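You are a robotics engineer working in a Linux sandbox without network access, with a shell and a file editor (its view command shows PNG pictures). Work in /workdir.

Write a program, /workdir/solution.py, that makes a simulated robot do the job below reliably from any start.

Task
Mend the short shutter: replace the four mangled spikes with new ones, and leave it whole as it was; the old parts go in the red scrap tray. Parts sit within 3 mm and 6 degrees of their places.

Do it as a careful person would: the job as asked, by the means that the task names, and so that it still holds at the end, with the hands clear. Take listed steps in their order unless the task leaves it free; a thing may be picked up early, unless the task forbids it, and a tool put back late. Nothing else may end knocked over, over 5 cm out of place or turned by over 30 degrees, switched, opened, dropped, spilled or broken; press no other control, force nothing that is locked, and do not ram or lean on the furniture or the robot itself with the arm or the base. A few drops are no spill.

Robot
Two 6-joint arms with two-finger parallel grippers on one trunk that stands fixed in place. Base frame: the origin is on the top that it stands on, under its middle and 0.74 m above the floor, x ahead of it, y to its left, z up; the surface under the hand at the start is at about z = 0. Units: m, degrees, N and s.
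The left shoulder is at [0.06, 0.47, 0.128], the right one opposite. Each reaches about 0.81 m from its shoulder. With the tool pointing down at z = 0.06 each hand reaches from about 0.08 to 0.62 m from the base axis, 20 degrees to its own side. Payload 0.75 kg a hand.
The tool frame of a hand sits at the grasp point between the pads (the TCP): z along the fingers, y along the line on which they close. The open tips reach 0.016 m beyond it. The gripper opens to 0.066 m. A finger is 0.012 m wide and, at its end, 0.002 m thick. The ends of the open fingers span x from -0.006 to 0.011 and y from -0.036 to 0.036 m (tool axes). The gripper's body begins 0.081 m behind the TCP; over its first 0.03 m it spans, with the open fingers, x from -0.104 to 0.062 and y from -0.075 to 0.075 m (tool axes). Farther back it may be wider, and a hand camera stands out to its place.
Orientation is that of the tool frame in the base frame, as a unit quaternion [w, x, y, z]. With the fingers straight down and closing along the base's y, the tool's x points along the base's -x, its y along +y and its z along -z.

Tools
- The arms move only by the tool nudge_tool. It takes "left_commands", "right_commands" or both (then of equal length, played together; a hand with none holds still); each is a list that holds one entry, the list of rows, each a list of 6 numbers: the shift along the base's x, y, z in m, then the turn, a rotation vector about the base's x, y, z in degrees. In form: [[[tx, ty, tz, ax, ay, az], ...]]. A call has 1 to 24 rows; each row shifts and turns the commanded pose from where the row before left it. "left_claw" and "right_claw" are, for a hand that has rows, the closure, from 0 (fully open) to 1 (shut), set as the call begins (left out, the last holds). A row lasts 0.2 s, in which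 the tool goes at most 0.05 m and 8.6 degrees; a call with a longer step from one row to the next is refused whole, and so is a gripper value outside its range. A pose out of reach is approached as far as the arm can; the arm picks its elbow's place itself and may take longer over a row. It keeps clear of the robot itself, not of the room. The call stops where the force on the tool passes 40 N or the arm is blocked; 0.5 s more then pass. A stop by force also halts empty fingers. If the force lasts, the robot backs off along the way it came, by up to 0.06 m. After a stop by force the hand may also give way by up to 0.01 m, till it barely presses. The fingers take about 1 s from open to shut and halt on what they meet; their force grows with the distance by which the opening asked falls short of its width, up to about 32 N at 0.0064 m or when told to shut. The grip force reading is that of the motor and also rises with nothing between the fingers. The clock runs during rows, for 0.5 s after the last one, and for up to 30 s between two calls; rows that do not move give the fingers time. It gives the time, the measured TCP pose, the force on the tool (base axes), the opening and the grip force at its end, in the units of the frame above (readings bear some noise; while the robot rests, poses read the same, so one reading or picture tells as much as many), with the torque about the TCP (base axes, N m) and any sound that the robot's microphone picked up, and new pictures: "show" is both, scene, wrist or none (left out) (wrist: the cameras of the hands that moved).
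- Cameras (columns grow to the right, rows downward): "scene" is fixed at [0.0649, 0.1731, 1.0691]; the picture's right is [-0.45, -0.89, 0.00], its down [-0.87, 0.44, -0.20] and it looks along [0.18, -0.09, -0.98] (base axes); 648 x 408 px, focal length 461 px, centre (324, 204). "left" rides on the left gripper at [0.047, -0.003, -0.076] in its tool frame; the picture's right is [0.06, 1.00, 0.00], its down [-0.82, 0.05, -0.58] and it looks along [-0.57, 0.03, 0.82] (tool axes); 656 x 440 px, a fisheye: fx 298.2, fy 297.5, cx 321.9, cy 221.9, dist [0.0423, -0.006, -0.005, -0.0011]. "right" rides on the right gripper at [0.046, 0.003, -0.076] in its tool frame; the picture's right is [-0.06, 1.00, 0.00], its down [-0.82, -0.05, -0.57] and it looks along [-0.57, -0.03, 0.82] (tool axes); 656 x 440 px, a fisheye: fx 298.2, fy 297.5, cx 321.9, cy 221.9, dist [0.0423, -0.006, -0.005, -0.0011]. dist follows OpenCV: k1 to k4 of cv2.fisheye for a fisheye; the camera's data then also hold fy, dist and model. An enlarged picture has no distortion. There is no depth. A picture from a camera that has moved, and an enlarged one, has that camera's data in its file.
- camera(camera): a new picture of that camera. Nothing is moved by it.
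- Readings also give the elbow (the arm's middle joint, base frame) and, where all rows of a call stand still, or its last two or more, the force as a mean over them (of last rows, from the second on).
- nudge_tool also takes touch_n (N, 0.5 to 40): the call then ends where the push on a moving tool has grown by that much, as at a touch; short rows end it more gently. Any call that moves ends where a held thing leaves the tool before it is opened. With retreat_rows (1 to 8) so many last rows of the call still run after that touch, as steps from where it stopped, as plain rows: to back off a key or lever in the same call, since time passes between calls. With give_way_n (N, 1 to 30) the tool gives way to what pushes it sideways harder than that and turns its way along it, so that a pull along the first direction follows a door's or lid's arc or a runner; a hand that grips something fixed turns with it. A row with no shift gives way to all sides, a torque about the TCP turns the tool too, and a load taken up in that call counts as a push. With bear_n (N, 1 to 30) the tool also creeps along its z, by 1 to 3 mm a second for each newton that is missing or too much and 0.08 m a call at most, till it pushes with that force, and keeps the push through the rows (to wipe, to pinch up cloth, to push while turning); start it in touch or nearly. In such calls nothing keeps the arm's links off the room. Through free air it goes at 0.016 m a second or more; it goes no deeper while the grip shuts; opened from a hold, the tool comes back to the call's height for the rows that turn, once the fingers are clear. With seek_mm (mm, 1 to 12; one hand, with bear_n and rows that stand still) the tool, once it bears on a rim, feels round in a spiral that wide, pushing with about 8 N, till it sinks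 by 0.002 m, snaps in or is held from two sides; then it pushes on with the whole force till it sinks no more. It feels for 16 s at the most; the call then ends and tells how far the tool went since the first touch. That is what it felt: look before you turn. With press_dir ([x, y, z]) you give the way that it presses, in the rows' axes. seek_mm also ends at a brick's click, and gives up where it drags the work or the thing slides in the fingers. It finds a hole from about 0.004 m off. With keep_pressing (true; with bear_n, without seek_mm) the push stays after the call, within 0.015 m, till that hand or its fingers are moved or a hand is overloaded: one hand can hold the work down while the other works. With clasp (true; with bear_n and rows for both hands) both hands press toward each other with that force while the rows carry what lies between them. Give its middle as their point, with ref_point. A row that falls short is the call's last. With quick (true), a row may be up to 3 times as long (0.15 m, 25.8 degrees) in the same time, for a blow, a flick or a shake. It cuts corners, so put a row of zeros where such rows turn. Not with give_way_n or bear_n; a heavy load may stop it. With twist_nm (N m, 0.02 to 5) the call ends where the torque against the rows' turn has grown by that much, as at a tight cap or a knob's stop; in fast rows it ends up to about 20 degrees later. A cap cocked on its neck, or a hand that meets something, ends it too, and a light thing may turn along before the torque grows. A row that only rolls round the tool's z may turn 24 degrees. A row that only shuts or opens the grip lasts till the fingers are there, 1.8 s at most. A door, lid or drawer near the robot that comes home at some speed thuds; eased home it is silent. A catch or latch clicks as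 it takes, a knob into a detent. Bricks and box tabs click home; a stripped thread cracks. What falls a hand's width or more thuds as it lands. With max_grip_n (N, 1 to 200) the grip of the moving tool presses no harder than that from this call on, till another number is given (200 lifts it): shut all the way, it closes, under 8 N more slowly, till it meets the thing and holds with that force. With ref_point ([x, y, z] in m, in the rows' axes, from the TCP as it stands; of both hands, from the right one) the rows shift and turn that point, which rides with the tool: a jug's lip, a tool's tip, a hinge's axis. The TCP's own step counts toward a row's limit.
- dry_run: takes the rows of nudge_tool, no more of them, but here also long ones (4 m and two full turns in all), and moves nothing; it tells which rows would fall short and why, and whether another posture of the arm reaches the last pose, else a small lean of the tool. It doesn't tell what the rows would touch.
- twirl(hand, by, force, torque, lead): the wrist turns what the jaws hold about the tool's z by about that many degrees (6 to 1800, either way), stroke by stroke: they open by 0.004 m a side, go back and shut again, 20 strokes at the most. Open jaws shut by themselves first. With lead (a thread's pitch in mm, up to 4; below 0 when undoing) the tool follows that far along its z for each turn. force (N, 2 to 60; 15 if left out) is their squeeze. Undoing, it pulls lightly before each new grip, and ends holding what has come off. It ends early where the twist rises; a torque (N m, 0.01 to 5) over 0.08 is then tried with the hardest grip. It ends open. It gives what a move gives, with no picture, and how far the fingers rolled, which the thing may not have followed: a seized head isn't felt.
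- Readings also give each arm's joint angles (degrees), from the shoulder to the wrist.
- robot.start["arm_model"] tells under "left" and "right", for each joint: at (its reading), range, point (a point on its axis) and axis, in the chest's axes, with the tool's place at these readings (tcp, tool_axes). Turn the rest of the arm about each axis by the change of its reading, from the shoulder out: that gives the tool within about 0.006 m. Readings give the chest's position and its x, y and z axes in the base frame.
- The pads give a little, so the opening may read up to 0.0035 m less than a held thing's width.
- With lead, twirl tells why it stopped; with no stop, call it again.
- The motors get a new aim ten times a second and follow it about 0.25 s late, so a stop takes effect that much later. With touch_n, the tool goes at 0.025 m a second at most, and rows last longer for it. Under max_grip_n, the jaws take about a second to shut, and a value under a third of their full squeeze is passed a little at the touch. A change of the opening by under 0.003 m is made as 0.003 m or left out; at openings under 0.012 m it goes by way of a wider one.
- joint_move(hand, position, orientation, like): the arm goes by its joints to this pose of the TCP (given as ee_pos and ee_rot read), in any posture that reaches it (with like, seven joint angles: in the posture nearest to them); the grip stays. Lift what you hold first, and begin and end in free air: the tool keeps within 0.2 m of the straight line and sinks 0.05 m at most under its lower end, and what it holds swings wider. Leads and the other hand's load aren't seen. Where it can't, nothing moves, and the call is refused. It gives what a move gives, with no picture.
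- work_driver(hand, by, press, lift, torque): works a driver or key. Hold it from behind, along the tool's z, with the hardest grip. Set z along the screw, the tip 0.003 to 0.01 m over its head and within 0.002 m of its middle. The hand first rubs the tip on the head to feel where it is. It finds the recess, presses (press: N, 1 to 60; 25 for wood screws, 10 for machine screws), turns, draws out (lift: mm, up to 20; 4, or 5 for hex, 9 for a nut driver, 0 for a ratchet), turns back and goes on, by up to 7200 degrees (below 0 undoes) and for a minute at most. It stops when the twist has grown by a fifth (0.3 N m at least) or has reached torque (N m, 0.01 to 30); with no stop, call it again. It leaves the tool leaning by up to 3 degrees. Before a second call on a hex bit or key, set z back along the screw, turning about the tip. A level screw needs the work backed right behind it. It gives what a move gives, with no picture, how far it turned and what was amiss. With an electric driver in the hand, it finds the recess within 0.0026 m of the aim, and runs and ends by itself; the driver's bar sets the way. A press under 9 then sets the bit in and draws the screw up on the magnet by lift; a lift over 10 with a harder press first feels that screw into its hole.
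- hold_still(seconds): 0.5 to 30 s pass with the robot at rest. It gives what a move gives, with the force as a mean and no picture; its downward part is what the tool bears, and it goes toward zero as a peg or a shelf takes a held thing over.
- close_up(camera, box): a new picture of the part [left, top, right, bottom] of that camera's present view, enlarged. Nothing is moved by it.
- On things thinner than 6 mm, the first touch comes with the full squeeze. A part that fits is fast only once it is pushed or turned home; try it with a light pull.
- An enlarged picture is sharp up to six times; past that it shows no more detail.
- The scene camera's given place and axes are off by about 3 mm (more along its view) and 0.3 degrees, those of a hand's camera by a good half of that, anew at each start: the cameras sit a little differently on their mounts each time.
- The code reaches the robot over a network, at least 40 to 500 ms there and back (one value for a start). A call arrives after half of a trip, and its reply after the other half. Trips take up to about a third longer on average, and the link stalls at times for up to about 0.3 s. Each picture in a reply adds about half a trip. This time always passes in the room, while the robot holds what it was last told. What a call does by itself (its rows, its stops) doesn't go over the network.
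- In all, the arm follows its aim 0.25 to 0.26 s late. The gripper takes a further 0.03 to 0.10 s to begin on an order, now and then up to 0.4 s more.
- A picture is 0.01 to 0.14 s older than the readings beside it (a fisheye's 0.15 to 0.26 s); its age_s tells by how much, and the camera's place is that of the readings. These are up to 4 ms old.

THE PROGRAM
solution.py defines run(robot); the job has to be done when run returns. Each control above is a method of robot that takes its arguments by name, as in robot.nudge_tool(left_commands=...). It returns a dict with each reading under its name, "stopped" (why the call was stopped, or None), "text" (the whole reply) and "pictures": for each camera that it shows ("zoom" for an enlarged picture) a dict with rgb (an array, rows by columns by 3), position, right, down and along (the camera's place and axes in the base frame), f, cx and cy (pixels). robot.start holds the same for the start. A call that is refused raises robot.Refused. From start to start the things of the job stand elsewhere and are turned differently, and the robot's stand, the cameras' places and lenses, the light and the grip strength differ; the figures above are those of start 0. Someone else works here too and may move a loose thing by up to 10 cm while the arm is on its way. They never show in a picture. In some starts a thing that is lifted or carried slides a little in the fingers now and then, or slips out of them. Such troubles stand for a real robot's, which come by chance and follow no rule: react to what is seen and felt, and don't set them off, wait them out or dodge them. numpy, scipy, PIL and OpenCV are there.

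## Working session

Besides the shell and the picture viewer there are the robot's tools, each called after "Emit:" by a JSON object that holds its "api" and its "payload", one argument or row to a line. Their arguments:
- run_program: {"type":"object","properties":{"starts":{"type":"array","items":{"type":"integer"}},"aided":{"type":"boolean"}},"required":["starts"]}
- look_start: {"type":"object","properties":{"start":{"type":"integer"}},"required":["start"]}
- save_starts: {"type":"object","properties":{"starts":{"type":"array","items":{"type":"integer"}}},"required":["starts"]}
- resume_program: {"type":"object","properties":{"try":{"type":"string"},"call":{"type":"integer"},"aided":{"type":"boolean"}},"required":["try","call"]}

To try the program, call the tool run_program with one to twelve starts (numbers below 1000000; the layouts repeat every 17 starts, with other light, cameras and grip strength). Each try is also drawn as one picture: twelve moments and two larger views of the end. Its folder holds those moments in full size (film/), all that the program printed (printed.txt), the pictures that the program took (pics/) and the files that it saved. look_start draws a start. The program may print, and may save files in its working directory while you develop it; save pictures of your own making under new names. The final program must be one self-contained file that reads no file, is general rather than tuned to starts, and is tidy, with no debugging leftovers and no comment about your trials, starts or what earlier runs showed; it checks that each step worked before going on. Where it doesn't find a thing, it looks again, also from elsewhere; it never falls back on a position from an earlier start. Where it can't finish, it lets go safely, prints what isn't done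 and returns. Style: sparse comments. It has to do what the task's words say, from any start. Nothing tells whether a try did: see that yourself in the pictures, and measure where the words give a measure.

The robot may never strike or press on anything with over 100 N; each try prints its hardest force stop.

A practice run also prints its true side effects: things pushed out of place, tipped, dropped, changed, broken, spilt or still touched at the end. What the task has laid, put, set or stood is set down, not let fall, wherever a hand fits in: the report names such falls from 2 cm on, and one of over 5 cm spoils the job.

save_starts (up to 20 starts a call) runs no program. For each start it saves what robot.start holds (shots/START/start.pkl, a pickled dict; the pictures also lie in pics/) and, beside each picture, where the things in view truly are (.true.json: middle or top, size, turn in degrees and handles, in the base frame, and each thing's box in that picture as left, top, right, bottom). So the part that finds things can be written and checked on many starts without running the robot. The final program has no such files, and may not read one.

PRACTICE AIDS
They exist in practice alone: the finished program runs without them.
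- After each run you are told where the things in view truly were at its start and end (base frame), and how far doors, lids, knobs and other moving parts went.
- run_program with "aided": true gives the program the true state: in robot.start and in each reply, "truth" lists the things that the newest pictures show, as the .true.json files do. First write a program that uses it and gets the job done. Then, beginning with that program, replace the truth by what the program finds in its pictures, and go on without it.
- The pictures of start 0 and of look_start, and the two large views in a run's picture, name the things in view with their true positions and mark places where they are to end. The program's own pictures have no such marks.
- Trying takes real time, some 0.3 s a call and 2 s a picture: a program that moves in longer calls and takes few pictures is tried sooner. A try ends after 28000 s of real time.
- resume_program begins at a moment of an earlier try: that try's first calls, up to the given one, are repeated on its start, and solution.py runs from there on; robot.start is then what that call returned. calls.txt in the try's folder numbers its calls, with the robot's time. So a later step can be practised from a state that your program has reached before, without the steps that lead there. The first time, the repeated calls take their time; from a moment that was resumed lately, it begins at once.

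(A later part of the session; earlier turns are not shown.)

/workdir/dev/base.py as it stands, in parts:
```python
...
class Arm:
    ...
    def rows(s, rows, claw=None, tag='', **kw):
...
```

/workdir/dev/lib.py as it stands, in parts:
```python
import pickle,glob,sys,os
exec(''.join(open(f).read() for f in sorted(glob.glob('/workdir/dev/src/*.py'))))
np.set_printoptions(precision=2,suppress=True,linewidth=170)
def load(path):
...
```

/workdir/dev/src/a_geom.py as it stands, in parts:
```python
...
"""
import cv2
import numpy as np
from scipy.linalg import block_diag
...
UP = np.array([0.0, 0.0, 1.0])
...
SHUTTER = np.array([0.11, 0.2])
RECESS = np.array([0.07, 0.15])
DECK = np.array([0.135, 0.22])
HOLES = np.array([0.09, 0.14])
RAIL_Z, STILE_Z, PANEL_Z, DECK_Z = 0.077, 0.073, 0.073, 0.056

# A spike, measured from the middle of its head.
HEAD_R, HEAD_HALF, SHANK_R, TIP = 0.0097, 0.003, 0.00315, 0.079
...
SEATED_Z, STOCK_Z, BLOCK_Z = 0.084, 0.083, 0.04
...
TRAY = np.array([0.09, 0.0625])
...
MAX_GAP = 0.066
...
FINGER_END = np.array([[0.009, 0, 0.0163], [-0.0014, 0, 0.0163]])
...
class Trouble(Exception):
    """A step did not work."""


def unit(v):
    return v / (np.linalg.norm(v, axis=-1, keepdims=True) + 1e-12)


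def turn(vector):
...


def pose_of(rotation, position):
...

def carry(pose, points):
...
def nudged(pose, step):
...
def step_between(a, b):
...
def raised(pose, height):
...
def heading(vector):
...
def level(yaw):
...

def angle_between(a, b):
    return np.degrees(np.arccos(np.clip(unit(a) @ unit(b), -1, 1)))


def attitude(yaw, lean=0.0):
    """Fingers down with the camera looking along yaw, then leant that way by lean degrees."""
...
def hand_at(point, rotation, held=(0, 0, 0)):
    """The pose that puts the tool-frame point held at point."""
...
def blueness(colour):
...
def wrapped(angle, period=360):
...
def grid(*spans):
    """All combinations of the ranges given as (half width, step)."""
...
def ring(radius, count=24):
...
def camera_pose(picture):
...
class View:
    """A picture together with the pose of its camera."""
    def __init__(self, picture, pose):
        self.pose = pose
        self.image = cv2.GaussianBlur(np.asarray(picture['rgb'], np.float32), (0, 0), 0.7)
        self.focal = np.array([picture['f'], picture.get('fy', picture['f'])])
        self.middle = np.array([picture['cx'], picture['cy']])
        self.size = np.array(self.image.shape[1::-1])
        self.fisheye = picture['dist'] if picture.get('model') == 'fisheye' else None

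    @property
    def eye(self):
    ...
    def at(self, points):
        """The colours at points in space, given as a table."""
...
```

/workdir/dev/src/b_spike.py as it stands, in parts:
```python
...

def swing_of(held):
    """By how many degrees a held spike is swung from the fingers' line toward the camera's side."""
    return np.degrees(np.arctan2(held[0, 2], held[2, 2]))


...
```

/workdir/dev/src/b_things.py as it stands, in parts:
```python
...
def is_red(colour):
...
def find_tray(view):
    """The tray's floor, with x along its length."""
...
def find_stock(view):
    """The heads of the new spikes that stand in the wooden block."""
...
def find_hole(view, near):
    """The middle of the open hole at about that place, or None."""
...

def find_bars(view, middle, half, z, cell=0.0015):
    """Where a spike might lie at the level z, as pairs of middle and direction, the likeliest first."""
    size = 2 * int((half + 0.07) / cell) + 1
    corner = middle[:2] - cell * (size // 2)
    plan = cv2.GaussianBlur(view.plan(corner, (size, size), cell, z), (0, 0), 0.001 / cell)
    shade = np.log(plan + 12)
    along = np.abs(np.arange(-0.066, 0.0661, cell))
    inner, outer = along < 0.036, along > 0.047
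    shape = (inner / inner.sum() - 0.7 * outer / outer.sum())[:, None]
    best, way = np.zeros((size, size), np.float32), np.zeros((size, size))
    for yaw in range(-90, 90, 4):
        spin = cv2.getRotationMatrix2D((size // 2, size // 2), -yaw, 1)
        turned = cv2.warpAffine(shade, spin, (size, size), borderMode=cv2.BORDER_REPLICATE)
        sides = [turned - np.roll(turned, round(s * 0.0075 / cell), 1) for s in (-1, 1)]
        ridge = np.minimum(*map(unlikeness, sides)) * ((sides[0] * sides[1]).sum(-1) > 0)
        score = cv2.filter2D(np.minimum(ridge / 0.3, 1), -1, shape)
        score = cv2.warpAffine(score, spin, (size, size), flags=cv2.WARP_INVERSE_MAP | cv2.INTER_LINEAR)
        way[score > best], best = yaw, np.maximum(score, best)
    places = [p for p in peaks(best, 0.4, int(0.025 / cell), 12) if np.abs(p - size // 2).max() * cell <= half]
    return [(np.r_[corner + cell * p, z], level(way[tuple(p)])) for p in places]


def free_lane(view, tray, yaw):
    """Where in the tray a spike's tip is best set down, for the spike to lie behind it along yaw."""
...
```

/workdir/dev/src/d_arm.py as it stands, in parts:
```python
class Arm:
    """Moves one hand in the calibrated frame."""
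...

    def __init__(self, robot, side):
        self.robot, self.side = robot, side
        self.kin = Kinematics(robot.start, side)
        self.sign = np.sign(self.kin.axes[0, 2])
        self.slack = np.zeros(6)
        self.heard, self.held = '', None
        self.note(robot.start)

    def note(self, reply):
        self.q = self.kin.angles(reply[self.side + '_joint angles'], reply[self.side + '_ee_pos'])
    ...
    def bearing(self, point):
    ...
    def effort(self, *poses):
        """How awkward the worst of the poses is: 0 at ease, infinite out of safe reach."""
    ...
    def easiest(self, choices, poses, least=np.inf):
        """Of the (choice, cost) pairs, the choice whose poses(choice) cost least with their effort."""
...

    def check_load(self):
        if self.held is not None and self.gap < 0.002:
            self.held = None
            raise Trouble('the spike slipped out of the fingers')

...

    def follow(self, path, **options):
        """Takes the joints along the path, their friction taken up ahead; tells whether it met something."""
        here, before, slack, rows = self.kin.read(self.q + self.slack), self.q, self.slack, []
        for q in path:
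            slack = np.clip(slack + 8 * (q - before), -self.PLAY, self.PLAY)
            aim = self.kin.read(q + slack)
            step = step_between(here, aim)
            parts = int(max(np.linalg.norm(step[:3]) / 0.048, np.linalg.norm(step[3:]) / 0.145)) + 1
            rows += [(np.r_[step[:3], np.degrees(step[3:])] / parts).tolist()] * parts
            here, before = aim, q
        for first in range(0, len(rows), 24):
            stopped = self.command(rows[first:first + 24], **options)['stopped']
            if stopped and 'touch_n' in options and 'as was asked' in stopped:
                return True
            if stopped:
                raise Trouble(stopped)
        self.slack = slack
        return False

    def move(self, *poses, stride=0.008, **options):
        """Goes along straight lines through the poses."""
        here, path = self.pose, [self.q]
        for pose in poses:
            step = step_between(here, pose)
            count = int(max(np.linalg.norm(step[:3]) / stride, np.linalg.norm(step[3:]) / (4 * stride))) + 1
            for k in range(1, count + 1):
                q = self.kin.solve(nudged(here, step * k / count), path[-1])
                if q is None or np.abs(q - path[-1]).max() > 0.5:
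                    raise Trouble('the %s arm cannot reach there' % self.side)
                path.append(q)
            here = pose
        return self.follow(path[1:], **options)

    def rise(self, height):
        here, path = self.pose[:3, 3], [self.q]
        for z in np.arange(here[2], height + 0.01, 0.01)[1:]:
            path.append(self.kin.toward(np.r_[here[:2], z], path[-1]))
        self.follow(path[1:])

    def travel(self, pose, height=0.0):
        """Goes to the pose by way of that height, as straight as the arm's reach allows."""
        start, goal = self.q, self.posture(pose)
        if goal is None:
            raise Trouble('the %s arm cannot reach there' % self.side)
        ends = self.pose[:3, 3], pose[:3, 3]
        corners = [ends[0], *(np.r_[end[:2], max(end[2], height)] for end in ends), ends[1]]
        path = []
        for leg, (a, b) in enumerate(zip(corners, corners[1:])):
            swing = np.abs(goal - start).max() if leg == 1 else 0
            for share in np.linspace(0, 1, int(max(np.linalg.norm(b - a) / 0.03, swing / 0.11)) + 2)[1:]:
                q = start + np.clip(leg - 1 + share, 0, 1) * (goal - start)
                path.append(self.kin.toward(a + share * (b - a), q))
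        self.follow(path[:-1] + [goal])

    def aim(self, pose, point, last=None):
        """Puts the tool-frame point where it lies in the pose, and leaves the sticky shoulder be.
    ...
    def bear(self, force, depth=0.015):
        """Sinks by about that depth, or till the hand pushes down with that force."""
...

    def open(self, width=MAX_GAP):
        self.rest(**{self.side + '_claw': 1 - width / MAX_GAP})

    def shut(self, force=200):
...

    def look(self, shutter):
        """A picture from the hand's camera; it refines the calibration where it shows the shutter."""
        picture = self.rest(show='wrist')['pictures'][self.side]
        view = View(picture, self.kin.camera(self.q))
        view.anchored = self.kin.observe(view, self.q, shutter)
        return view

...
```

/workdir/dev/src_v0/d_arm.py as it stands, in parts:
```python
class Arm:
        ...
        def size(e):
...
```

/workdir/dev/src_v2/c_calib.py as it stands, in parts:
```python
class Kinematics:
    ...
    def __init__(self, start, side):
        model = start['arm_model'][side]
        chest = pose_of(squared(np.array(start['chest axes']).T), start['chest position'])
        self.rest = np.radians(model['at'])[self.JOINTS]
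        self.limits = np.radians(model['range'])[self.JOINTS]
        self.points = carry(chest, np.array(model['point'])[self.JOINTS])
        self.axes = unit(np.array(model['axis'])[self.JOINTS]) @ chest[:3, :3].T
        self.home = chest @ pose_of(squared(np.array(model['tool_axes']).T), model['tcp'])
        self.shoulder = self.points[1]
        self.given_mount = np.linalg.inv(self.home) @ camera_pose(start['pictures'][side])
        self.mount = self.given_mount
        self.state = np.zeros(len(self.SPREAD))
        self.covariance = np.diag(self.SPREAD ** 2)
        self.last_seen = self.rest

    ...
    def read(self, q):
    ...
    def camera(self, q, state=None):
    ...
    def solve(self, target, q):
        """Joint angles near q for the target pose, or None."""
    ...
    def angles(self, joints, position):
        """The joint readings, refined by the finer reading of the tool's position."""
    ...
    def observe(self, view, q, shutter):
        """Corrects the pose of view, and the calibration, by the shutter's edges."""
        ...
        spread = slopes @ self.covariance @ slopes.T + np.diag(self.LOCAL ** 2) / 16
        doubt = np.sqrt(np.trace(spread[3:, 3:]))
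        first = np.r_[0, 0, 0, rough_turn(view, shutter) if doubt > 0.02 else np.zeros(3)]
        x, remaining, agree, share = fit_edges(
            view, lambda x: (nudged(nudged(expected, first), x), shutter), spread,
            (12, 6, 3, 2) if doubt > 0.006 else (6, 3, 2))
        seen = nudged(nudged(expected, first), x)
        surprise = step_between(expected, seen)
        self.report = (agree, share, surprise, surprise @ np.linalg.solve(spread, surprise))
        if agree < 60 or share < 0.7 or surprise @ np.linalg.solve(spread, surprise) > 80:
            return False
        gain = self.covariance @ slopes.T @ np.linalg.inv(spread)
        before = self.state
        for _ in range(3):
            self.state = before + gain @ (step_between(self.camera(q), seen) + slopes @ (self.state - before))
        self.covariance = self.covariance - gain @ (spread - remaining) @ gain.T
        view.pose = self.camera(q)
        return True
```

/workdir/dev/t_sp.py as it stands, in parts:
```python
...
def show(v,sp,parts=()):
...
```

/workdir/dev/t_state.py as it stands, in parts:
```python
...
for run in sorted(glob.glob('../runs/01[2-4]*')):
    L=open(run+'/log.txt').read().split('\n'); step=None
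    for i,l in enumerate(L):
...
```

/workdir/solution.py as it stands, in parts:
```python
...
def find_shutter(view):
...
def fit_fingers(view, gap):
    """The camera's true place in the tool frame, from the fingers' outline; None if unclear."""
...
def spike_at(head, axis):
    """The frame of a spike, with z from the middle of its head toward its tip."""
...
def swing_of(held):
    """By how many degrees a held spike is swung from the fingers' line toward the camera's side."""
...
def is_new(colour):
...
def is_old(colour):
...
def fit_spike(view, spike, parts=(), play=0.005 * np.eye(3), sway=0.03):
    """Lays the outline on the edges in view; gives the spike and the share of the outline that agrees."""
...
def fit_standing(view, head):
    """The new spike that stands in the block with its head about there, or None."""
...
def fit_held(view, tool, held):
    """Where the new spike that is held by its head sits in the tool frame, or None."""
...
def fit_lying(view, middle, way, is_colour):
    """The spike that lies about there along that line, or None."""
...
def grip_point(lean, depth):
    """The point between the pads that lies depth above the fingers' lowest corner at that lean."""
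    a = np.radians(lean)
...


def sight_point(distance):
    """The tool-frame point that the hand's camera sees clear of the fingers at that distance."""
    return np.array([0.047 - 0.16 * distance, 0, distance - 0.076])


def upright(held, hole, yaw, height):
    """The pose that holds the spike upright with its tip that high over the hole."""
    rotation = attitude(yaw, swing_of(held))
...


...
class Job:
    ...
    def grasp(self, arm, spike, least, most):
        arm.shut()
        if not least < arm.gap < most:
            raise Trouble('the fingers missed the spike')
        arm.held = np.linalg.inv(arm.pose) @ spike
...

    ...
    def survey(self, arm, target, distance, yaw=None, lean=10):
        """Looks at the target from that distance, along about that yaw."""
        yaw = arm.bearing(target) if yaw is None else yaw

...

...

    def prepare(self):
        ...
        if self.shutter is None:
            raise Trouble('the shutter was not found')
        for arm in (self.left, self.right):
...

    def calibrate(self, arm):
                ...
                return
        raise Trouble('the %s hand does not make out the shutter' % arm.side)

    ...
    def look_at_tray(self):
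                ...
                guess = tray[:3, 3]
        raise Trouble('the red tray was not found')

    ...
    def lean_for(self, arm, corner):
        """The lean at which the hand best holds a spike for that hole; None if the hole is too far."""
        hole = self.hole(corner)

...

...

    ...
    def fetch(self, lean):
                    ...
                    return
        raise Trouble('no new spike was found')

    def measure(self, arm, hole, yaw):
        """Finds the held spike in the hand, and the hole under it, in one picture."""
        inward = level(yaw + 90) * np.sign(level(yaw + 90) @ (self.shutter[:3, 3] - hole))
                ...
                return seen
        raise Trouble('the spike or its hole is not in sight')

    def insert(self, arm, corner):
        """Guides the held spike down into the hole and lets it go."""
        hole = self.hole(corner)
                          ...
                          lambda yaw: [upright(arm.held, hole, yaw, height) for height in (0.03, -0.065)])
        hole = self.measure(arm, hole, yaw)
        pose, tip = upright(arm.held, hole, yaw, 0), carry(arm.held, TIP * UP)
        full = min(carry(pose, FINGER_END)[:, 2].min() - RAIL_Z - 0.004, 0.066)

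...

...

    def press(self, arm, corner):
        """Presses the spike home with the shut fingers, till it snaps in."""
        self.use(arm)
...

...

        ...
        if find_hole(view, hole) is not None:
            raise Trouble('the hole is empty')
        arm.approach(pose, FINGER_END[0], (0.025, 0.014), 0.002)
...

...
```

```bash
cd /workdir/dev && cp -r src src_v3 && cp dbg.py dbg_v3.py && python3 - <<'E'
import re
def sub(f,a,b):
    s=open(f).read(); assert s.count(a)==1,(f,a,s.count(a)); open(f,'w').write(s.replace(a,b))
for f in ('b_spike','d_arm'):
    f='src/%s.py'%f; s=open(f).read(); s=re.sub(r"(?m)^ +note\('.*\n",'',s); open(f,'w').write(s)
sub('src/c_calib.py',"        self.report = (agree, share, surprise, surprise @ np.linalg.solve(spread, surprise))\n",'')
sub('src/c_calib.py','''        self.given_mount = np.linalg.inv(self.home) @ camera_pose(start['pictures'][side])
        self.mount = self.given_mount
''','''        self.mount = np.linalg.inv(self.home) @ camera_pose(start['pictures'][side])
''')
f='src/d_arm.py'
sub(f,'''    def __init__(self, robot, side):
        self.robot, self.side = robot, side
''','''    def __init__(self, robot, side, lying):
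        self.robot, self.side, self.lying = robot, side, lying
''')
sub(f,'''        self.heard, self.held = '', None
        self.note(robot.start)

    def note(self, reply):''','''        self.heard, self.held, self.held_new = '', None, False
        self.fingers_seen = False
        self.update(robot.start)
        self.check_mount(robot.start['pictures'][side])

    def update(self, reply):''')
s=open(f).read()
i,j=s.index('    def check_load'),s.index('    def follow')
s=s[:i]+'''    def forget_load(self):
        self.lying.append((self.held_new, self.pose[:3, 3]))
        self.held = None

    def command(self, rows, **options):
        reply = self.robot.nudge_tool(**{self.side + '_commands': [rows]}, **options)
        self.update(reply)
        if reply['stopped']:
            self.slack = np.zeros(6)
        if self.held is not None and (self.gap < 0.002 or 'left the tool' in str(reply['stopped'])):
            self.forget_load()
            raise Trouble('the spike slipped out of the fingers')
        return reply

'''+s[j:]
open(f,'w').write(s)
sub(f,'''    def follow(self, path, **options):
        """Takes the joints along the path, their friction taken up ahead; tells whether it met something."""''','''    def follow(self, path):
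        """Takes the joints along the path, their friction taken up ahead."""''')
sub(f,'''            stopped = self.command(rows[first:first + 24], **options)['stopped']
            if stopped and 'touch_n' in options and 'as was asked' in stopped:
                return True
            if stopped:
                raise Trouble(stopped)
        self.slack = slack
        return False

    def move(self, *poses, stride=0.008, **options):''','''            stopped = self.command(rows[first:first + 24])['stopped']
            if stopped:
                raise Trouble(stopped)
        self.slack = slack

    def move(self, *poses, stride=0.008):''')
sub(f,'return self.follow(path[1:], **options)','self.follow(path[1:])')
sub(f,'def travel(self, pose, height=0.0):','def travel(self, pose, height):')
sub(f,'def open(self, width=MAX_GAP):','def open(self, width):')
sub(f,'''    def look(self, shutter):''','''    def check_mount(self, picture):
        if not self.fingers_seen and self.held is None and self.gap > 0.06:
            mount = fit_fingers(View(picture, self.kin.mount), self.gap)
            if mount is not None:
                self.kin.mount, self.fingers_seen = mount, True

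    def look(self, shutter):''')
sub(f,'''        view = View(picture, self.kin.camera(self.q))
        view.anchored = self.kin.observe(view, self.q, shutter)
''','''        self.check_mount(picture)
        view = View(picture, self.kin.camera(self.q))
        view.anchored = shutter is not None and self.kin.observe(view, self.q, shutter)
''')
sub('src/a_geom.py',"        self.fisheye = picture['dist'] if picture.get('model') == 'fisheye' else None\n","        self.fisheye = picture['dist'] if picture.get('model') == 'fisheye' else None\n        self.anchored = False\n")
sub('src/a_geom.py','import cv2\n','from contextlib import suppress\n\nimport cv2\n')
sub('src/a_geom.py','HOLES = np.array([0.09, 0.14])\n',"HOLES = np.array([0.09, 0.14])\nCORNERS = {(-1, -1): 'near right', (1, -1): 'far right', (-1, 1): 'near left', (1, 1): 'far left'}\n")
open('src/b_things.py','a').write('''def clutter(view, tray):
    """The share of the tray's floor that is covered."""
    floor = grid((TRAY[0] - 0.01, 0.0015), (TRAY[1] - 0.01, 0.0015), (0, 1))
    return 1 - is_red(view.at(carry(tray, floor)[None])).mean()


def lies_within(frame, half, point):
    return np.all(np.abs(carry(np.linalg.inv(frame), point)[:2]) < half)


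def ground_under(shutter, point):
    for half, z in ((RECESS, PANEL_Z), (SHUTTER, RAIL_Z), (DECK, DECK_Z)):
        if lies_within(shutter, half, point):
            return z
    return 0.0


''')
sub('src/b_things.py','''def find_bars(view''','''def hole_state(view, hole):
    """'empty', 'old' or 'new' by what is in the hole; None if that is unclear."""
    if find_hole(view, hole) is not None:
        return 'empty'
    spike, share = fit_spike(view, spike_at([*hole[:2], SEATED_Z], -UP), sway=0.001)
    colour = np.median(view.at([carry(spike, ring(0.005) - HEAD_HALF * UP)])[0], axis=0)
    if share < 0.6:
        return None
    return 'new' if is_new(colour) else 'old' if is_old(colour) else None


def find_bars(view''')
E
cat > src/e_job.py <<'E'
def grip_point(lean, depth):
    """The point between the pads that lies depth above the fingers' lowest corner at that lean."""
    a = np.radians(lean)
    return np.array([0.0045, 0, FINGER_END[0, 2] - (depth - 0.0045 * np.sin(a)) / np.cos(a)])


def sight_point(distance):
    """The tool-frame point that the hand's camera sees clear of the fingers at that distance."""
    return np.array([0.047 - 0.16 * distance, 0, distance - 0.076])


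def hanging(head, swing):
    return spike_at(head, [np.sin(np.radians(swing)), 0, np.cos(np.radians(swing))])


def by_shank(held):
    return np.linalg.norm(held[:3, 3]) > 0.025


def upright(held, hole, yaw, height):
    """The pose that holds the spike upright with its tip that high over the hole."""
    rotation = attitude(yaw, swing_of(held))
    rotation = turn(np.cross(rotation @ held[:3, 2], -UP)) @ rotation
    return hand_at(hole + height * UP, rotation, carry(held, TIP * UP))


def laying(held, end, yaw):
    """The poses that lay the held spike down short of the point end, along yaw.

    A spike that hangs by its head is set on its tip and then turns in the fingers.
    """
    swing = swing_of(held)
    if by_shank(held):
        lean = swing - 85 * np.sign(swing)
        pose = hand_at(end - 0.05 * level(yaw) + 0.008 * UP, attitude(yaw, lean), grip_point(lean, 0.0052))
        return [raised(pose, 0.02), pose]
    poses = []
    for share in (0, 0.15, 0.3, 0.45, 0.6, 1):
        rise = np.radians(np.interp(share, (0, 1), (np.clip(45 + swing, 20, 80), 5.5)))
        head = end - (TIP * np.cos(rise) + 0.014 * share) * level(yaw) + (0.003 + TIP * np.sin(rise)) * UP
        poses.append(hand_at(head, attitude(yaw, 45 - 28 * share), held[:3, 3]))
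    return poses


def righting(held, wall, yaw, lean):
    """The poses that push the tip of a spike that points ahead against the wall, till it hangs plumb."""
    poses = []
    for share in np.linspace(0, 1, 7):
        slant = np.radians(-swing_of(held) * (1 - share))
        head = wall - (TIP * np.sin(slant) + 0.003 * share) * level(yaw) + TIP * np.cos(slant) * UP
        poses.append(hand_at(head, attitude(yaw, lean * share), held[:3, 3]))
    return poses


class Job:
    EMPTY_Z, LADEN_Z = 0.155, 0.195
    HEAD_GRIP = np.array([0.004, 0, 0.005])
    # Views for the calibration: the place on the shutter, then distance, turn and lean.
    SIGHTS = [(-0.03, 0.15, 0.26, 0, 5), (-0.08, 0.1, 0.2, 30, 10), (0.03, 0.07, 0.21, -30, 25),
              (0.0, 0.1, 0.3, 0, 10), (0.05, 0.15, 0.24, 20, 10), (-0.06, 0.16, 0.2, -30, 20)]

    def __init__(self, robot):
        self.robot = robot
        self.errors = (Trouble, robot.Refused, np.linalg.LinAlgError)
        self.holes = dict.fromkeys(CORNERS, 'old')  # then 'empty', 'new' and 'home'
        self.lying = []  # spikes that lie about: whether new, and where they were last
        self.left, self.right = Arm(robot, 'left', self.lying), Arm(robot, 'right', self.lying)
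        self.busy = self.shutter = self.tray = None
        self.stock, self.uncalibrated = [], [self.left, self.right]
        self.scrapped, self.tray_clutter = 0, 0.0
        self.failures = 0

    # Getting about

    @property
    def swerve(self):
        """The turn that makes a repeated step come from another side."""
        return (0, 25, -25)[self.failures % 3]

    def yaws(self, arm, place, span, scale):
        """Yaws about the arm's bearing to the place, with their costs."""
        return [(arm.bearing(place) + d, ((d - self.swerve) / scale) ** 2) for d in range(-span, span + 1, 25)]

    def choose(self, arm, choices, poses):
        choice = arm.easiest(choices, poses)
        if choice is None:
            raise Trouble('the place is out of the reach of the %s arm' % arm.side)
        return choice

    def go(self, arm, pose):
        arm.travel(pose, self.EMPTY_Z if arm.held is None else self.LADEN_Z)

    def park(self, arm):
        self.go(arm, pose_of(attitude(0, 5), [0.3, -0.5 * arm.sign, 0.28]))

    def use(self, arm):
        if self.busy not in (None, arm):
            self.park(self.busy)
        self.busy = arm
        return arm

    def grasp(self, arm, spike, new, widths=(0.015, 0.021)):
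        arm.shut()
        if not widths[0] < arm.gap < widths[1]:
            raise Trouble('the fingers missed the spike')
        arm.held, arm.held_new = np.linalg.inv(arm.pose) @ spike, new
        arm.held[1, 3] = 0

    def release(self, arm):
        arm.held = None
        arm.open(arm.gap + 0.01)

    def withdraw(self, arm):
        if arm.held is None:
            arm.open(0.03)
        height = self.EMPTY_Z if arm.held is None else self.LADEN_Z
        if arm.pose[2, 3] < height:
            arm.rise(height)

    # Looking

    def scene(self):
        picture = self.robot.camera(camera='scene')['pictures']['scene']
        return View(picture, camera_pose(picture))

    def survey(self, arm, target, distance, yaw=None, lean=10):
        """Looks at the target from that distance, along about that yaw."""
        yaw = self.swerve + (arm.bearing(target) if yaw is None else yaw)

        def poses(choice):
            return [hand_at(target, attitude(*choice), sight_point(distance))]

        choices = [((yaw + d, tilt), (d / 40) ** 2 + ((tilt - lean) / 25) ** 2)
                   for d in range(-120, 121, 20) for tilt in range(0, 41, 10)]
        self.go(self.use(arm), *poses(self.choose(arm, choices, poses)))
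        return arm.look(self.shutter)

    def overviews(self, arm, z, distance, yaw=None):
        """The scene camera's view, then the hand's views of its side of the table."""
        self.park(self.use(arm))
        yield self.scene()
        for x, y in ((0.33, 0.22), (0.33, 0.38), (0.33, 0.08), (0.45, 0.3), (0.2, 0.3), (0.3, 0.5)):
            yield self.survey(arm, np.array([x, -arm.sign * y, z]), distance, yaw)

    def locate(self):
        self.park(self.use(self.left))
        for view in self.overviews(self.right, RAIL_Z, 0.33):
            self.shutter = find_shutter(view)
            if self.shutter is not None:
                self.tray, self.stock = find_tray(view), find_stock(view)
                return
        raise Trouble('the shutter was not found')

    def calibrate(self):
        arm, good = self.uncalibrated[-1], 0
        for x, y, distance, turned, lean in self.SIGHTS:
            target = carry(self.shutter, [x, -arm.sign * y, RAIL_Z])
            good += self.survey(arm, target, distance, arm.bearing(target) - arm.sign * turned, lean).anchored
            if good == 3:
                return self.uncalibrated.pop()
        raise Trouble('the %s hand does not make out the shutter' % arm.side)

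    def hole(self, corner):
        return carry(self.shutter, [*(HOLES * corner), RAIL_Z])

    def inspect(self, corner, least_lean=0):
        """Brings the hand over the hole and notes what is in it; gives the arm, its yaw and its lean."""
        arm = self.use(self.left if corner[1] > 0 else self.right)
        hole = self.hole(corner)
        head = np.r_[hole[:2], SEATED_Z]

        def poses(choice):
            pose = hand_at(head, attitude(*choice), grip_point(choice[1], 0.0068))
            return raised(pose, 0.04), pose, raised(pose, 0.088)

        choices = [((yaw, lean), cost + lean / 20)
                   for yaw, cost in self.yaws(arm, hole, 25, 27) for lean in range(least_lean, 41, 5)]
        choice = self.choose(arm, choices, poses)
        arm.open(0.034)
        self.go(arm, poses(choice)[0])
        state = hole_state(arm.zoom(arm.look(self.shutter), [head], 50), hole)
        if state is None:
            raise Trouble('the %s hole is not in sight' % CORNERS[corner])
        self.holes[corner] = state
        return arm, *choice

    def look_at_tray(self):
        if self.tray is not None:
            with suppress(Trouble):
                return self.follow_tray(self.tray)
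        for view in self.overviews(self.right, 0, 0.29, 70):
            tray = find_tray(view)
            if tray is not None:
                return self.follow_tray(tray)
        raise Trouble('the red tray was not found')

    def follow_tray(self, tray):
        for _ in range(3):
            view = self.survey(self.right, tray[:3, 3] * [1, 1, 0], 0.29, 70)
            before, tray = tray, find_tray(view)
            if tray is None:
                break
            self.tray = tray
            if apart(tray[:3, 3], before[:3, 3]) < 0.025:
                return view
        raise Trouble('the red tray is not where it was')

    def tray_has_gained(self):
        before, self.tray_clutter = self.tray_clutter, clutter(self.look_at_tray(), self.tray)
        return self.tray_clutter > before + 0.012

    # Taking out

    def pull(self, corner, new=False):
        """Draws the spike out of the hole by its head."""
        arm, yaw, lean = self.inspect(corner, 25 * new)
        if self.holes[corner] != ('new' if new else 'old'):
            return
        head, point = np.r_[self.hole(corner)[:2], SEATED_Z], grip_point(lean, 0.0068)
        pose = hand_at(head, attitude(yaw, lean), point)
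        arm.approach(pose, point, (0.022, 0.011, 0.004))
        arm.bear(2, 0.009)
        astray = carry(arm.pose, point) - head
        if abs(astray @ level(yaw)) > 0.0028 or astray[2] > 0.003:
            raise Trouble('the fingers came down beside the head')
        self.grasp(arm, spike_at(head, -UP), new)
        self.holes[corner] = 'empty'
        for _ in range(4):
            with suppress(Stop):
                arm.move(raised(pose, 0.035), stride=0.003)
            if arm.pose[2, 3] > pose[2, 3] + 0.015:
                return arm.move(raised(pose, 0.088))
        arm.forget_load()
        raise Trouble('the %s spike does not come out' % CORNERS[corner])

    def lay(self, arm, end, choices):
        """Lays the held spike down along the best of the yaws; end(yaw) is where it is to reach."""
        yaw = self.choose(arm, choices, lambda yaw: laying(arm.held, end(yaw), yaw))
        first, *between, last = laying(arm.held, end(yaw), yaw)
        self.go(arm, raised(first, 0.03))
        if between:
            arm.move(raised(first, 0.006))
            arm.shut(10)
        arm.move(*between, raised(last, 0.014), stride=0.006)
        arm.bear(2, arm.pose[2, 3] - last[2, 3] + 0.003)
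        if arm.pose[2, 3] > last[2, 3] + 0.018:
            raise Trouble('something is in the way of laying the spike down')
        self.lying.append((arm.held_new, end(yaw) - 0.052 * level(yaw)))
        self.release(arm)
        arm.move(raised(arm.pose, 0.03))

    def lay_on_panel(self, arm):
        """Lays the held spike where both hands reach it, its tip to the right."""
        middle = carry(self.shutter, [0, np.clip(0.02 - self.shutter[1, 3], -0.05, 0.05), PANEL_Z])
        best = heading(-self.shutter[:3, 1]) + 180 * (swing_of(arm.held) > 75)
        self.lay(arm, lambda yaw: middle + 0.052 * level(yaw),
                 [(best + d, (d / 45) ** 2) for d in range(-180, 180, 15)])

    def scrap(self, arm):
        view, tray = self.look_at_tray(), self.tray
        self.lay(arm, lambda yaw: free_lane(view, tray, yaw),
                 [(heading(tray[:3, 0]) + d, (wrapped(d - self.swerve, 180) / 30) ** 2) for d in range(0, 360, 15)])
        if self.tray_has_gained() or apart(self.tray[:3, 3], tray[:3, 3]) < 0.01:
            self.lying.pop()
            self.scrapped += 1

    # Spikes that lie about

    def arm_for(self, place, new):
        first, second = (self.left, self.right) if new else (self.right, self.left)
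        return first if first.effort(hand_at(place, attitude(first.bearing(place), 10))) < 0.4 else second

    def spot(self, place, new, half):
        """The spike that lies within half of the place, or None."""
        place = np.r_[place[:2], ground_under(self.shutter, place)]
        arm = self.use(self.arm_for(place, new))
        arm.open(0.03)
        view = self.survey(arm, place, 0.12 + half)
        for z in (PANEL_Z, 0.0, DECK_Z):
            bars = [(middle, way) for middle, way in find_bars(view, place, half, z + 0.0065)
                    if abs(ground_under(self.shutter, middle) - z) < 0.006
                    and (new or self.tray is None or not lies_within(self.tray, TRAY, middle))]
            for middle, way in bars[:3]:
                close = arm.zoom(view, [middle - 0.055 * way, middle + 0.055 * way])
                spike = fit_lying(close, middle, way, is_new if new else is_old)
                if spike is not None:
                    return spike
        return None

    def hunt(self, place, new):
        """The spike that was last seen at the place, sought in widening circles; or None."""
        spike = self.spot(place, new, 0.07)
        if spike is not None and apart(carry(spike, 0.04 * UP), place) < 0.035:
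            return spike
        around = [np.clip(place + d, (0.15, -0.4, 0), (0.46, 0.6, 1)) for d in (0, *ring(0.16, 6), *ring(0.3, 9))]
        for middle in around:
            with suppress(Trouble):
                spike = self.spot(middle, new, 0.14) if spike is None else spike
                spike = None if spike is None else self.spot(carry(spike, 0.04 * UP), new, 0.07)
                if spike is not None:
                    return spike
        return None

    def gather(self):
        """Picks up the last of the lying spikes, unless it has fallen into its place."""
        new, place = self.lying[-1]
        for corner, state in self.holes.items():
            if state == 'empty' and apart(self.hole(corner), place) < 0.03:
                self.inspect(corner)
                if self.holes[corner] != 'empty':
                    return self.lying.pop()
        if not new and self.tray is not None and apart(self.tray[:3, 3], place) < 0.15 and self.tray_has_gained():
            self.scrapped += 1
            return self.lying.pop()
        spike = self.hunt(place, new)
        if spike is None:
            return self.lying.pop()
        self.lying[-1] = new, carry(spike, 0.04 * UP)
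        self.pick_up(self.busy, spike, new)

    def pick_up(self, arm, spike, new):
        """Takes a new spike off the panel by its head where it can, any other by its shank."""
        def grip(choice):
            yaw, lean, along = choice
            point = grip_point(lean, 0.0052 if along else 0.009)
            return hand_at(carry(spike, along * UP), attitude(yaw, lean), point), point

        def poses(choice):
            return [raised(grip(choice)[0], height) for height in (0, 0.06)]

        yaw = heading(spike[:3, 2])
        choices = [((yaw + d, lean, 0.036), 2 + lean / 30 + new * d / 180) for d in (0, 180) for lean in (0, 10, 20, 30)]
        if new and arm is self.left and lies_within(self.shutter, SHUTTER, spike[:3, 3]):
            choices += [((yaw, lean, 0), (40 - lean) / 20) for lean in (30, 35, 40)]
        choice = self.choose(arm, choices, poses)
        pose, point = grip(choice)
        arm.open(0.03 if choice[2] else 0.036)
        self.go(arm, raised(pose, 0.04))
        arm.approach(pose, point, (0.024, 0.014, 0.007), 0.002)
        arm.bear(2)
        self.grasp(arm, spike, new, (0.002, 0.012) if choice[2] else (0.015, 0.021))
        self.lying.pop()
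        arm.move(raised(pose, 0.06))

    def right_up(self, arm, lean):
        """Turns a spike that was picked up by its head in the fingers, against the shutter's side."""
        def poses(choice):
            return righting(arm.held, carry(self.shutter, [*choice[0], DECK_Z + 0.008]), choice[1], lean)

        ahead = heading(self.shutter[:3, 0])
        choices = [(((-SHUTTER[0], y), ahead), 0) for y in (-0.08, 0, 0.08, 0.16)]
        choices += [(((x, SHUTTER[1]), ahead - 90), 0.2) for x in (-0.04, 0.04)]
        choice = self.choose(arm, choices, poses)
        arc, back = poses(choice), np.r_[-0.012 * level(choice[1]), 0, 0, 0]
        self.go(arm, raised(nudged(arc[0], back), 0.03))
        arm.move(nudged(arc[0], back))
        arm.shut(10)
        arm.move(*arc, stride=0.005)
        arm.shut()
        arm.held = hanging(arm.held[:3, 3], lean)
        arm.move(raised(nudged(arc[-1], back), 0.03))

    # Putting in

    def lean_for(self, arm, corner):
        """The lean at which the hand best holds a spike for that hole; None if the hole is too far."""
        hole = self.hole(corner)

        def poses(choice):
            return [upright(hanging(self.HEAD_GRIP, choice[0]), hole, choice[1], height) for height in (0.04, -0.065)]

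        choices = [((lean, arm.bearing(hole) + d), ((lean - 25) / 50) ** 2 + (d / 60) ** 2)
                   for lean in range(10, 41, 3) for d in range(-50, 51, 25)]
        choice = arm.easiest(choices, poses, 0.6)
        return choice and choice[0]

    def supply(self, corner):
        """Gets a new spike for the hole; where the left hand cannot reach, from the hole beside it."""
        lean = self.lean_for(self.left, corner)
        if lean is None and corner[0] > 0:
            return self.pull((-1, corner[1]), new=True)
        arm = self.use(self.left)
        arm.open(0.04)
        views = self.overviews(arm, STOCK_Z, 0.24, -70)
        while not self.fetch(arm, lean or 40):
            view = next(views, None)
            if view is None:
                raise Trouble('no new spike was found')
            self.stock = find_stock(view)

    def fetch(self, arm, lean):
        """Takes one of the spikes last seen in the block by its head; tells whether it found one."""
        def poses(choice):
            pose = hand_at(choice[0], attitude(choice[1], lean), self.HEAD_GRIP)
            return pose, raised(pose, 0.1)

        for _ in range(6):
            choice = arm.easiest([((head, yaw), cost - head[0]) for head in self.stock
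                                  for yaw, cost in self.yaws(arm, head, 125, 90)], poses)
            if choice is None:
                break
            expected, yaw = choice
            self.go(arm, raised(poses(choice)[0], 0.04))
            view = arm.look(self.shutter)
            seen = find_stock(view)
            self.stock = [head for head in self.stock if apart(head, expected) > 0.025]
            head = min(seen, key=lambda head: apart(head, expected), default=None)
            if head is None or apart(head, expected) > 0.02:
                self.stock = seen or self.stock
                continue
            spike = fit_standing(arm.zoom(view, [head, head - 0.045 * UP], 40), head)
            if spike is not None:
                pose = poses((spike[:3, 3], yaw))[0]
                arm.approach(pose, self.HEAD_GRIP, (0.02, 0.008, 0))
                self.grasp(arm, spike, True)
                arm.move(raised(pose, 0.02))
                arm.move(raised(pose, 0.05))
                return True
        return False

    def measure(self, arm, hole, yaw):
        """Finds the held spike in the hand, and the hole under it, in one picture."""
        inward = level(yaw + 90) * np.sign(level(yaw + 90) @ (self.shutter[:3, 3] - hole))
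        places = [(0.012, 0), (0.012, 0), (-0.012, 0), (0, -0.014), (0.02, 0.01), (-0.02, -0.01)]
        for k, (aside, ahead) in enumerate(places):
            pose = upright(arm.held, hole + aside * inward + ahead * level(yaw), yaw, 0.03 + 0.002 * k)
            if k:
                arm.move(pose)
            else:
                self.go(arm, pose)
            view, tool = arm.look(self.shutter), arm.pose
            view = arm.zoom(view, [*carry(tool @ arm.held, [-0.012 * UP, (TIP + 0.02) * UP]), hole])
            held, seen = fit_held(view, tool, arm.held), find_hole(view, hole)
            if held is not None:
                arm.held = held
                if seen is not None and angle_between((tool @ held)[:3, 2], -UP) < 10:
                    return seen
        raise Trouble('the spike or its hole is not in sight')

    def insert(self, arm, corner):
        """Guides the held spike down into the hole and lets it go."""
        hole = self.hole(corner)
        yaw = self.choose(arm, self.yaws(arm, hole, 50, 60),
                          lambda yaw: [upright(arm.held, hole, yaw, height) for height in (0.03, -0.065)])
        pose = upright(arm.held, self.measure(arm, hole, yaw), yaw, 0)
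        tip = carry(arm.held, TIP * UP)
        full = min(carry(pose, FINGER_END)[:, 2].min() - RAIL_Z - 0.004, 0.066)

        def depth():
            return RAIL_Z - carry(arm.pose, tip)[2]

        arm.approach(pose, tip, (0.022, 0.013, 0.006))
        arm.aim(raised(pose, -0.006), tip)
        arm.bear(4, 0.012)
        if depth() < 0.01:
            raise Trouble('the spike missed the %s hole' % CORNERS[corner])
        arm.move(raised(pose, -depth() - 0.015), stride=0.005)
        for _ in range(4):
            before = depth()
            if before < full - 0.005:
                with suppress(Stop):
                    arm.move(raised(arm.pose, max(before - full, -0.02)), stride=0.005)
            if depth() < before + 0.001:
                break
        if depth() < 0.045:
            raise Trouble('the spike does not go into the %s hole' % CORNERS[corner])
        self.holes[corner] = 'new'
        self.release(arm)
        arm.move(raised(arm.pose, 0.03))

    def press(self, corner):
        """Presses the spike home with the shut fingers, till it snaps in."""
        arm, yaw, lean = self.inspect(corner)
        if self.holes[corner] != 'new':
            return
        top = np.r_[self.hole(corner)[:2], SEATED_Z + HEAD_HALF]
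        pose = hand_at(top, attitude(yaw, lean), FINGER_END[0] - [0.001 if lean else 0.005, 0, 0])
        arm.shut()
        arm.heard = ''
        arm.approach(pose, FINGER_END[0], (0.025, 0.014), 0.002)
        for force in (8, 16, 24, 30, 30):
            if 'snap' not in arm.heard:
                arm.bear(force, 0.018)
        with suppress(Stop):
            for _ in range(3):
                if 'snap' not in arm.heard:
                    arm.move(raised(arm.pose, -0.004), stride=0.001)
        height = arm.pose[2, 3] - pose[2, 3]
        if 'snap' not in arm.heard and (abs(height) > 0.003 or not self.failures):
            raise Trouble('the %s spike does not snap in' % CORNERS[corner])
        self.holes[corner] = 'home'
        arm.move(raised(pose, 0.04))

    # The whole job

    def deliver(self, arm):
        empty = [corner for corner, state in self.holes.items() if state == 'empty']
        if not arm.held_new and arm is self.right:
            return self.scrap(arm)
        if not arm.held_new or by_shank(arm.held) or not empty or self.failures > 2:
            return self.lay_on_panel(arm)
        corner = empty[0 if arm is self.left else -1]
        if swing_of(arm.held) < -20:
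            return self.right_up(arm, self.lean_for(arm, corner) or 40)
        return self.insert(arm, corner)

    def next_step(self):
        if self.shutter is None:
            return [self.locate]
        if self.uncalibrated:
            return [self.calibrate]
        if self.busy.held is not None:
            return [self.deliver, self.busy]
        if self.lying:
            return [self.gather]
        for side in (-1, 1):
            for state, step in (('empty', self.supply), ('old', self.pull), ('new', self.press)):
                for corner in ((-1, side), (1, side)):
                    if self.holes[corner] == state:
                        return [step, corner]
        return None

    def mend(self):
        for _ in range(90):
            try:
                if self.failures:
                    self.withdraw(self.busy)
                step = self.next_step()
                if step is None:
                    return
                step[0](*step[1:])
                self.failures = 0
            except self.errors as trouble:
                self.failures += 1
                if self.failures > 6:
                    print('Giving up:', trouble)
                    return

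    def retire(self, arm):
        """Sets down what the hand still holds, and takes it clear."""
        with suppress(*self.errors):
            if arm.held is not None:
                self.withdraw(arm)
                self.lay_on_panel(arm)
        with suppress(*self.errors):
            if arm.held is not None:
                for _ in range(3):
                    arm.bear(2, 0.06)
                self.release(arm)
        for _ in range(3):
            with suppress(*self.errors):
                self.withdraw(arm)
                return self.park(arm)

    def report(self):
        faults = {'old': 'still holds its old spike', 'empty': 'is empty', 'new': 'has a spike that is not pressed home'}
        for corner, state in self.holes.items():
            if state in faults:
                print('Not done: the %s hole %s.' % (CORNERS[corner], faults[state]))
        if self.scrapped < len(CORNERS):
            print('Not done: only %d of the old spikes were seen into the tray.' % self.scrapped)


def run(robot):
    job = Job(robot)
    try:
        job.mend()
    finally:
        job.retire(job.busy)
        job.report()
E
python3 - <<'E'
def sub(f,a,b):
    s=open(f).read(); assert s.count(a)==1,(f,a,s.count(a)); open(f,'w').write(s.replace(a,b))
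import os; os.chdir('/workdir/dev')
sub('src/a_geom.py','''    """A step did not work."""
''','''    """A step did not work."""


class Stop(Trouble):
    """The robot cut a move short."""
''')
sub('src/a_geom.py','def angle_between','def apart(a, b):\n    return np.linalg.norm((a - b)[:2])\n\n\ndef angle_between')
sub('src/d_arm.py','raise Trouble(stopped)','raise Stop(stopped)')
sub('src/e_job.py','''        pose = upright(arm.held, self.measure(arm, hole, yaw), yaw, 0)
        tip = carry(arm.held, TIP * UP)
''','''        hole = self.measure(arm, hole, yaw)
        pose, tip = upright(arm.held, hole, yaw, 0), carry(arm.held, TIP * UP)
''')
E
cat > dbg.py <<'E'


import pickle, time, traceback, sys
np.set_printoptions(precision=2, suppress=True, linewidth=200)
_U = np.r_[[1000] * 3, [57.3] * 3]
_log = open('log.txt', 'w')
_n = [0, 0]
_D = {}
def note(*a):
    print(*[('%.2f' % x) if isinstance(x, (float, np.floating)) else x for x in a], file=_log, flush=True)
def save(name, view, **more):
    pickle.dump(dict(pose=view.pose, image=view.raw, focal=view.focal, middle=view.middle, size=view.size, fisheye=view.fisheye, **more), open(name + '.pkl', 'wb'))
_vi = View.__init__
def vi(self, picture, pose):
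    _vi(self, picture, pose); self.raw = cv2.imencode('.jpg', np.asarray(picture['rgb'], np.uint8)[:, :, ::-1], [1, 97])[1]
View.__init__ = vi
_cmd = Arm.command
def command(self, rows, **o):
    real = self.robot
    class Spy:
        def nudge_tool(_, **k):
            r = real.nudge_tool(**k); _n[0] += 1
            P = self.kin.tool(self.kin.angles(r[self.side + '_joint angles'], r[self.side + '_ee_pos']))
            note('   ', _n[0], self.side[0], 't', r['time_s'], 'n', len(rows), 'p', (1000 * P[:3, 3]).round(1), 'yaw %.0f ln %.1f' % (heading(P[:3, 1]) - 90, angle_between(P[:3, 2], -UP)), 'F', r[self.side + '_wrist_force'], 'g %.1f' % (1000 * r[self.side + '_finger_gap']),
                 'b%d' % o['bear_n'] if 'bear_n' in o else '', 'HEARD ' + str(r['heard']) if 'heard' in r else '', 'STOP ' + r['stopped'][:110] if r['stopped'] else '', 'SHORT' if any('out of reach' in l for l in r['text'].split('\n')) else '')
            if 'truth' in r and o.get('show'): note('    truth', [(t['name'][0], t['centre'], t.get('tilt'), t.get('yaw')) for t in r['truth'] if t['name'].endswith(' spike') and (t.get('tilt', 0) > 2 or t['centre'][2] > 0.0465)])
            return r
    self.robot = Spy()
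    try: return _cmd(self, rows, **o)
    finally: self.robot = real
Arm.command = command
def _pic(kind, v, **more):
    _n[1] += 1; name = 'v%03d_%s' % (_n[1], kind); save(name, v, **more); return name
def _spy(name, show=None):
    f = globals()[name]
    def g(*a, **k):
        r = f(*a, **k); _D[name] = r
        if show: show(r, *a)
        return r
    globals()[name] = g
for _f in ('fit_edges', 'seek_head', 'seek_axis', 'fit_spike'): _spy(_f)
_mm = lambda v: None if v is None else 1000 * v
_spy('fit_held', lambda r, v, t, h: note('held', _mm(None if r is None else r[:3, 3]), None if r is None else np.array([swing_of(r), swing_of(h), 57.3 * r[1, 2]]), _D['seek_axis'][1], _D['fit_spike'][1]))
_spy('fit_standing', lambda r, v, h: note('standing', _mm(None if r is None else r[:3, 3] - h), _D['seek_head'][1], _D['fit_spike'][1]))
_spy('fit_lying', lambda r, v, m, w, c: note('lying', _mm(m), heading(w), '->', _mm(None if r is None else r[:3, 3]), None if r is None else heading(r[:3, 2])))
_spy('find_hole', lambda r, v, h: r is not None and note('hole', _mm(r - h)))
_spy('hole_state', lambda r, v, h: note('state', r, _D.get('fit_spike', (0, 0))[1]))
_spy('clutter', lambda r, v, t: note('clutter %.3f' % r, _mm(t[:2, 3])))
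_look, _zoom, _scene, _appr = Arm.look, Arm.zoom, Job.scene, Arm.approach
def look(self, sh):
    v = _look(self, sh); r = _D.get('fit_edges', (np.zeros(6), 0, 0, 0))
    note('  look', _pic(self.side[0], v, tool=self.pose, shutter=sh, held=self.held), v.anchored, r[2], r[3], r[0] * _U[:len(r[0])]); return v
def zoom(self, *a):
    v = _zoom(self, *a); _n[0] += 1; note('  zoom', _pic('z', v, tool=self.pose, held=self.held)); return v
def scene(self):
    v = _scene(self); _n[0] += 1; note('  scene', _pic('s', v)); return v
def approach(self, pose, point, *a):
    _appr(self, pose, point, *a); note('approached', 1000 * (carry(self.pose, point) - carry(pose, point)), np.degrees(step_between(self.pose, pose)[3:]))
Arm.look, Arm.zoom, Job.scene, Arm.approach = look, zoom, scene, approach
_count = {}
_hooks = {}
def _wrap(name):
    f = getattr(Job, name)
    def g(self, *a, **k):
        _count[name] = _count.get(name, 0) + 1
        note('==', name, _count[name], *[x.side if isinstance(x, Arm) else x for x in a if not isinstance(x, (View, list)) and not callable(x) and np.size(x) < 5])
        try:
            if (name, _count[name]) in _hooks: _hooks[name, _count[name]](self, *a)
            return f(self, *a, **k)
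        except Exception as e:
            if not hasattr(e, 'told'): note('TROUBLE', name, type(e).__name__, e); e.told = True
            raise
    g.__name__ = name; setattr(Job, name, g)
for _f in ('locate', 'calibrate', 'pull', 'lay', 'lay_on_panel', 'scrap', 'pick_up', 'supply', 'fetch', 'insert', 'press', 'park', 'withdraw', 'gather', 'right_up', 'spot', 'retire'):
    _wrap(_f)
E
cat > build.sh <<'E'
cd /workdir/dev; cat src/*.py dbg.py $1 > ../solution.py; python3 -c "import ast;ast.parse(open('../solution.py').read())"
E
sh build.sh; python3 -m pyflakes ../solution.py 2>&1 | head; python3 --version; tail -3 src/b_things.py | cat -A | cut -c1-60; sed -n '/^def free_lane/,/^def clutter/p' src/b_things.py
```

```text
python3.13: No module named pyflakes
Python 3.13.15
    return 0.0$
$
$
def free_lane(view, tray, yaw):
    """Where in the tray a spike's tip is best set down, for the spike to lie behind it along yaw."""
    strip = (grid((0.06, 0.008), (0.016, 0.008)) - [0.052, 0]) @ np.array([level(yaw), level(yaw + 90)])
    tips = carry(tray, grid((0.08, 0.004), (0.056, 0.004), (0, 1)))
    room = (TRAY - np.abs(carry(np.linalg.inv(tray), tips[:, None] + strip)[..., :2])).min((1, 2))
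    free = is_red(view.at(tips[:, None] + strip)).mean(1)
    return tips[(60 * np.minimum(room, 0.018) + 2 * room + free).argmax()]


def clutter(view, tray):
```

```bash
cd /workdir/dev && python3 - <<'E'
def sub(f,a,b):
    s=open(f).read(); assert s.count(a)==1,(f,a,s.count(a)); open(f,'w').write(s.replace(a,b))
f='src/e_job.py'
sub(f,"        self.park(self.use(self.left))\n        for view in self.overviews(self.right, RAIL_Z","        for view in self.overviews(self.right, RAIL_Z")
sub(f,'''        self.busy = self.shutter = self.tray = None
        self.stock, self.uncalibrated = [], [self.left, self.right]
''','''        self.busy, self.uncalibrated = self.left, [self.right, self.left]
        self.shutter, self.tray, self.stock = None, None, []
''')
sub(f,"if self.busy not in (None, arm):","if self.busy is not arm:")
s=open(f).read()
i,j=s.index("        spike = self.spot(place, new, 0.07)"),s.index('    def gather')
s=s[:i]+'''        for k, step in enumerate((0, 0, *ring(0.16, 6), *ring(0.3, 9))):
            with suppress(Trouble):
                middle = np.clip(place + step, (0.15, -0.4, 0), (0.46, 0.6, 1))
                spike = self.spot(middle, new, 0.14 if k else 0.07)
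                if spike is not None and (k or apart(middle_of(spike), middle) > 0.035):
                    spike = self.spot(middle_of(spike), new, 0.07)
                if spike is not None:
                    return spike
        return None

'''+s[j:]
open(f,'w').write(s)
sub(f,"new, carry(spike, 0.04 * UP)","new, middle_of(spike)")
sub('src/b_spike.py','def swing_of','def middle_of(spike):\n    return carry(spike, TIP / 2 * UP)\n\n\ndef swing_of')
E
cat > t_state2.py <<'E'
from lib import *
import lib
rows={}
for p in sorted(glob.glob('../runs/01[3456]*')):
    L=open(p+'/log.txt').read().split('\n'); mode=None
    for i,l in enumerate(L):
        if l.startswith('== pull') or l.startswith('== press'): mode=l; 
        elif l.startswith('== ') and not l.startswith('== park'): mode=None
        if mode and l.startswith('  zoom'):
            v=load(p+'/'+l.split()[-1]+'.pkl'); w=load(p+'/'+L[i-1].split()[1]+'.pkl')
            c=eval(mode[mode.index('('):mode.index(')')+1]); hole=carry(w.shutter,[*(HOLES*c),RAIL_Z])
            st=hole_state(v,hole); sp,share=fit_spike(v, spike_at([*hole[:2], SEATED_Z], -UP), sway=0.001)
            col=np.median(v.at([carry(sp, ring(0.005) - HEAD_HALF * UP)])[0], axis=0)
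            kind=mode.split()[1]+('25' if mode.endswith('25') else '')
            rows.setdefault((kind,st),[]).append([share,blueness(col),col[1]/col[0]])
            if st is None and kind!='press': print(p,l,share,col)
for k,r in rows.items(): r=np.array(r); print(k,len(r),r.min(0).round(3).tolist(),r.max(0).round(3).tolist())
E
python3 t_state2.py
cat > inject.py <<'E'


_cmd2 = Arm.command
_plan = {}
def command2(self, rows, **o):
    if not _plan:
        rng = np.random.default_rng(int(np.asarray(self.robot.start['pictures']['scene']['rgb'], np.int64).sum()))
        _plan.update({False: [rng.integers(2, 16), rng.random()], True: [rng.integers(1, 5), rng.random()]})
        note('PLAN', _plan)
    if self.held is not None and len(rows) >= 10 and 'bear_n' not in o:
        p = _plan[bool(self.held_new)]; p[0] -= 1
        if p[0] == 0:
            _cmd2(self, rows[:max(1, int(p[1] * len(rows)))], **o)
            note('INJECT drop', 'new' if self.held_new else 'old')
            for claw in (0.5, 1.0):
                r = self.robot.nudge_tool(**{self.side + '_commands': [[[0.0] * 6]], self.side + '_claw': claw}); note('   heard', r.get('heard'))
            return _cmd2(self, [[0.0] * 6])
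    return _cmd2(self, rows, **o)
Arm.command = command2
E
sh build.sh inject.py
```

```text
../runs/015_start305   zoom v019_z 0.3076923076923077 [ 99.55  95.57 115.03]
../runs/016_start1007   zoom v019_z 0.5128205128205128 [ 95.65  96.91 117.39]
('pull', 'old') 130 [0.769, -0.135, 0.845] [1.0, -0.075, 0.994]
('press', None) 7 [0.41, 0.04, 0.943] [0.59, 0.093, 1.077]
('press', 'new') 114 [0.605, 0.031, 0.92] [1.0, 0.093, 1.07]
('pull25', 'new') 11 [0.816, 0.043, 0.931] [0.947, 0.085, 1.029]
('pull25', None) 2 [0.308, 0.054, 0.96] [0.513, 0.066, 1.013]
```

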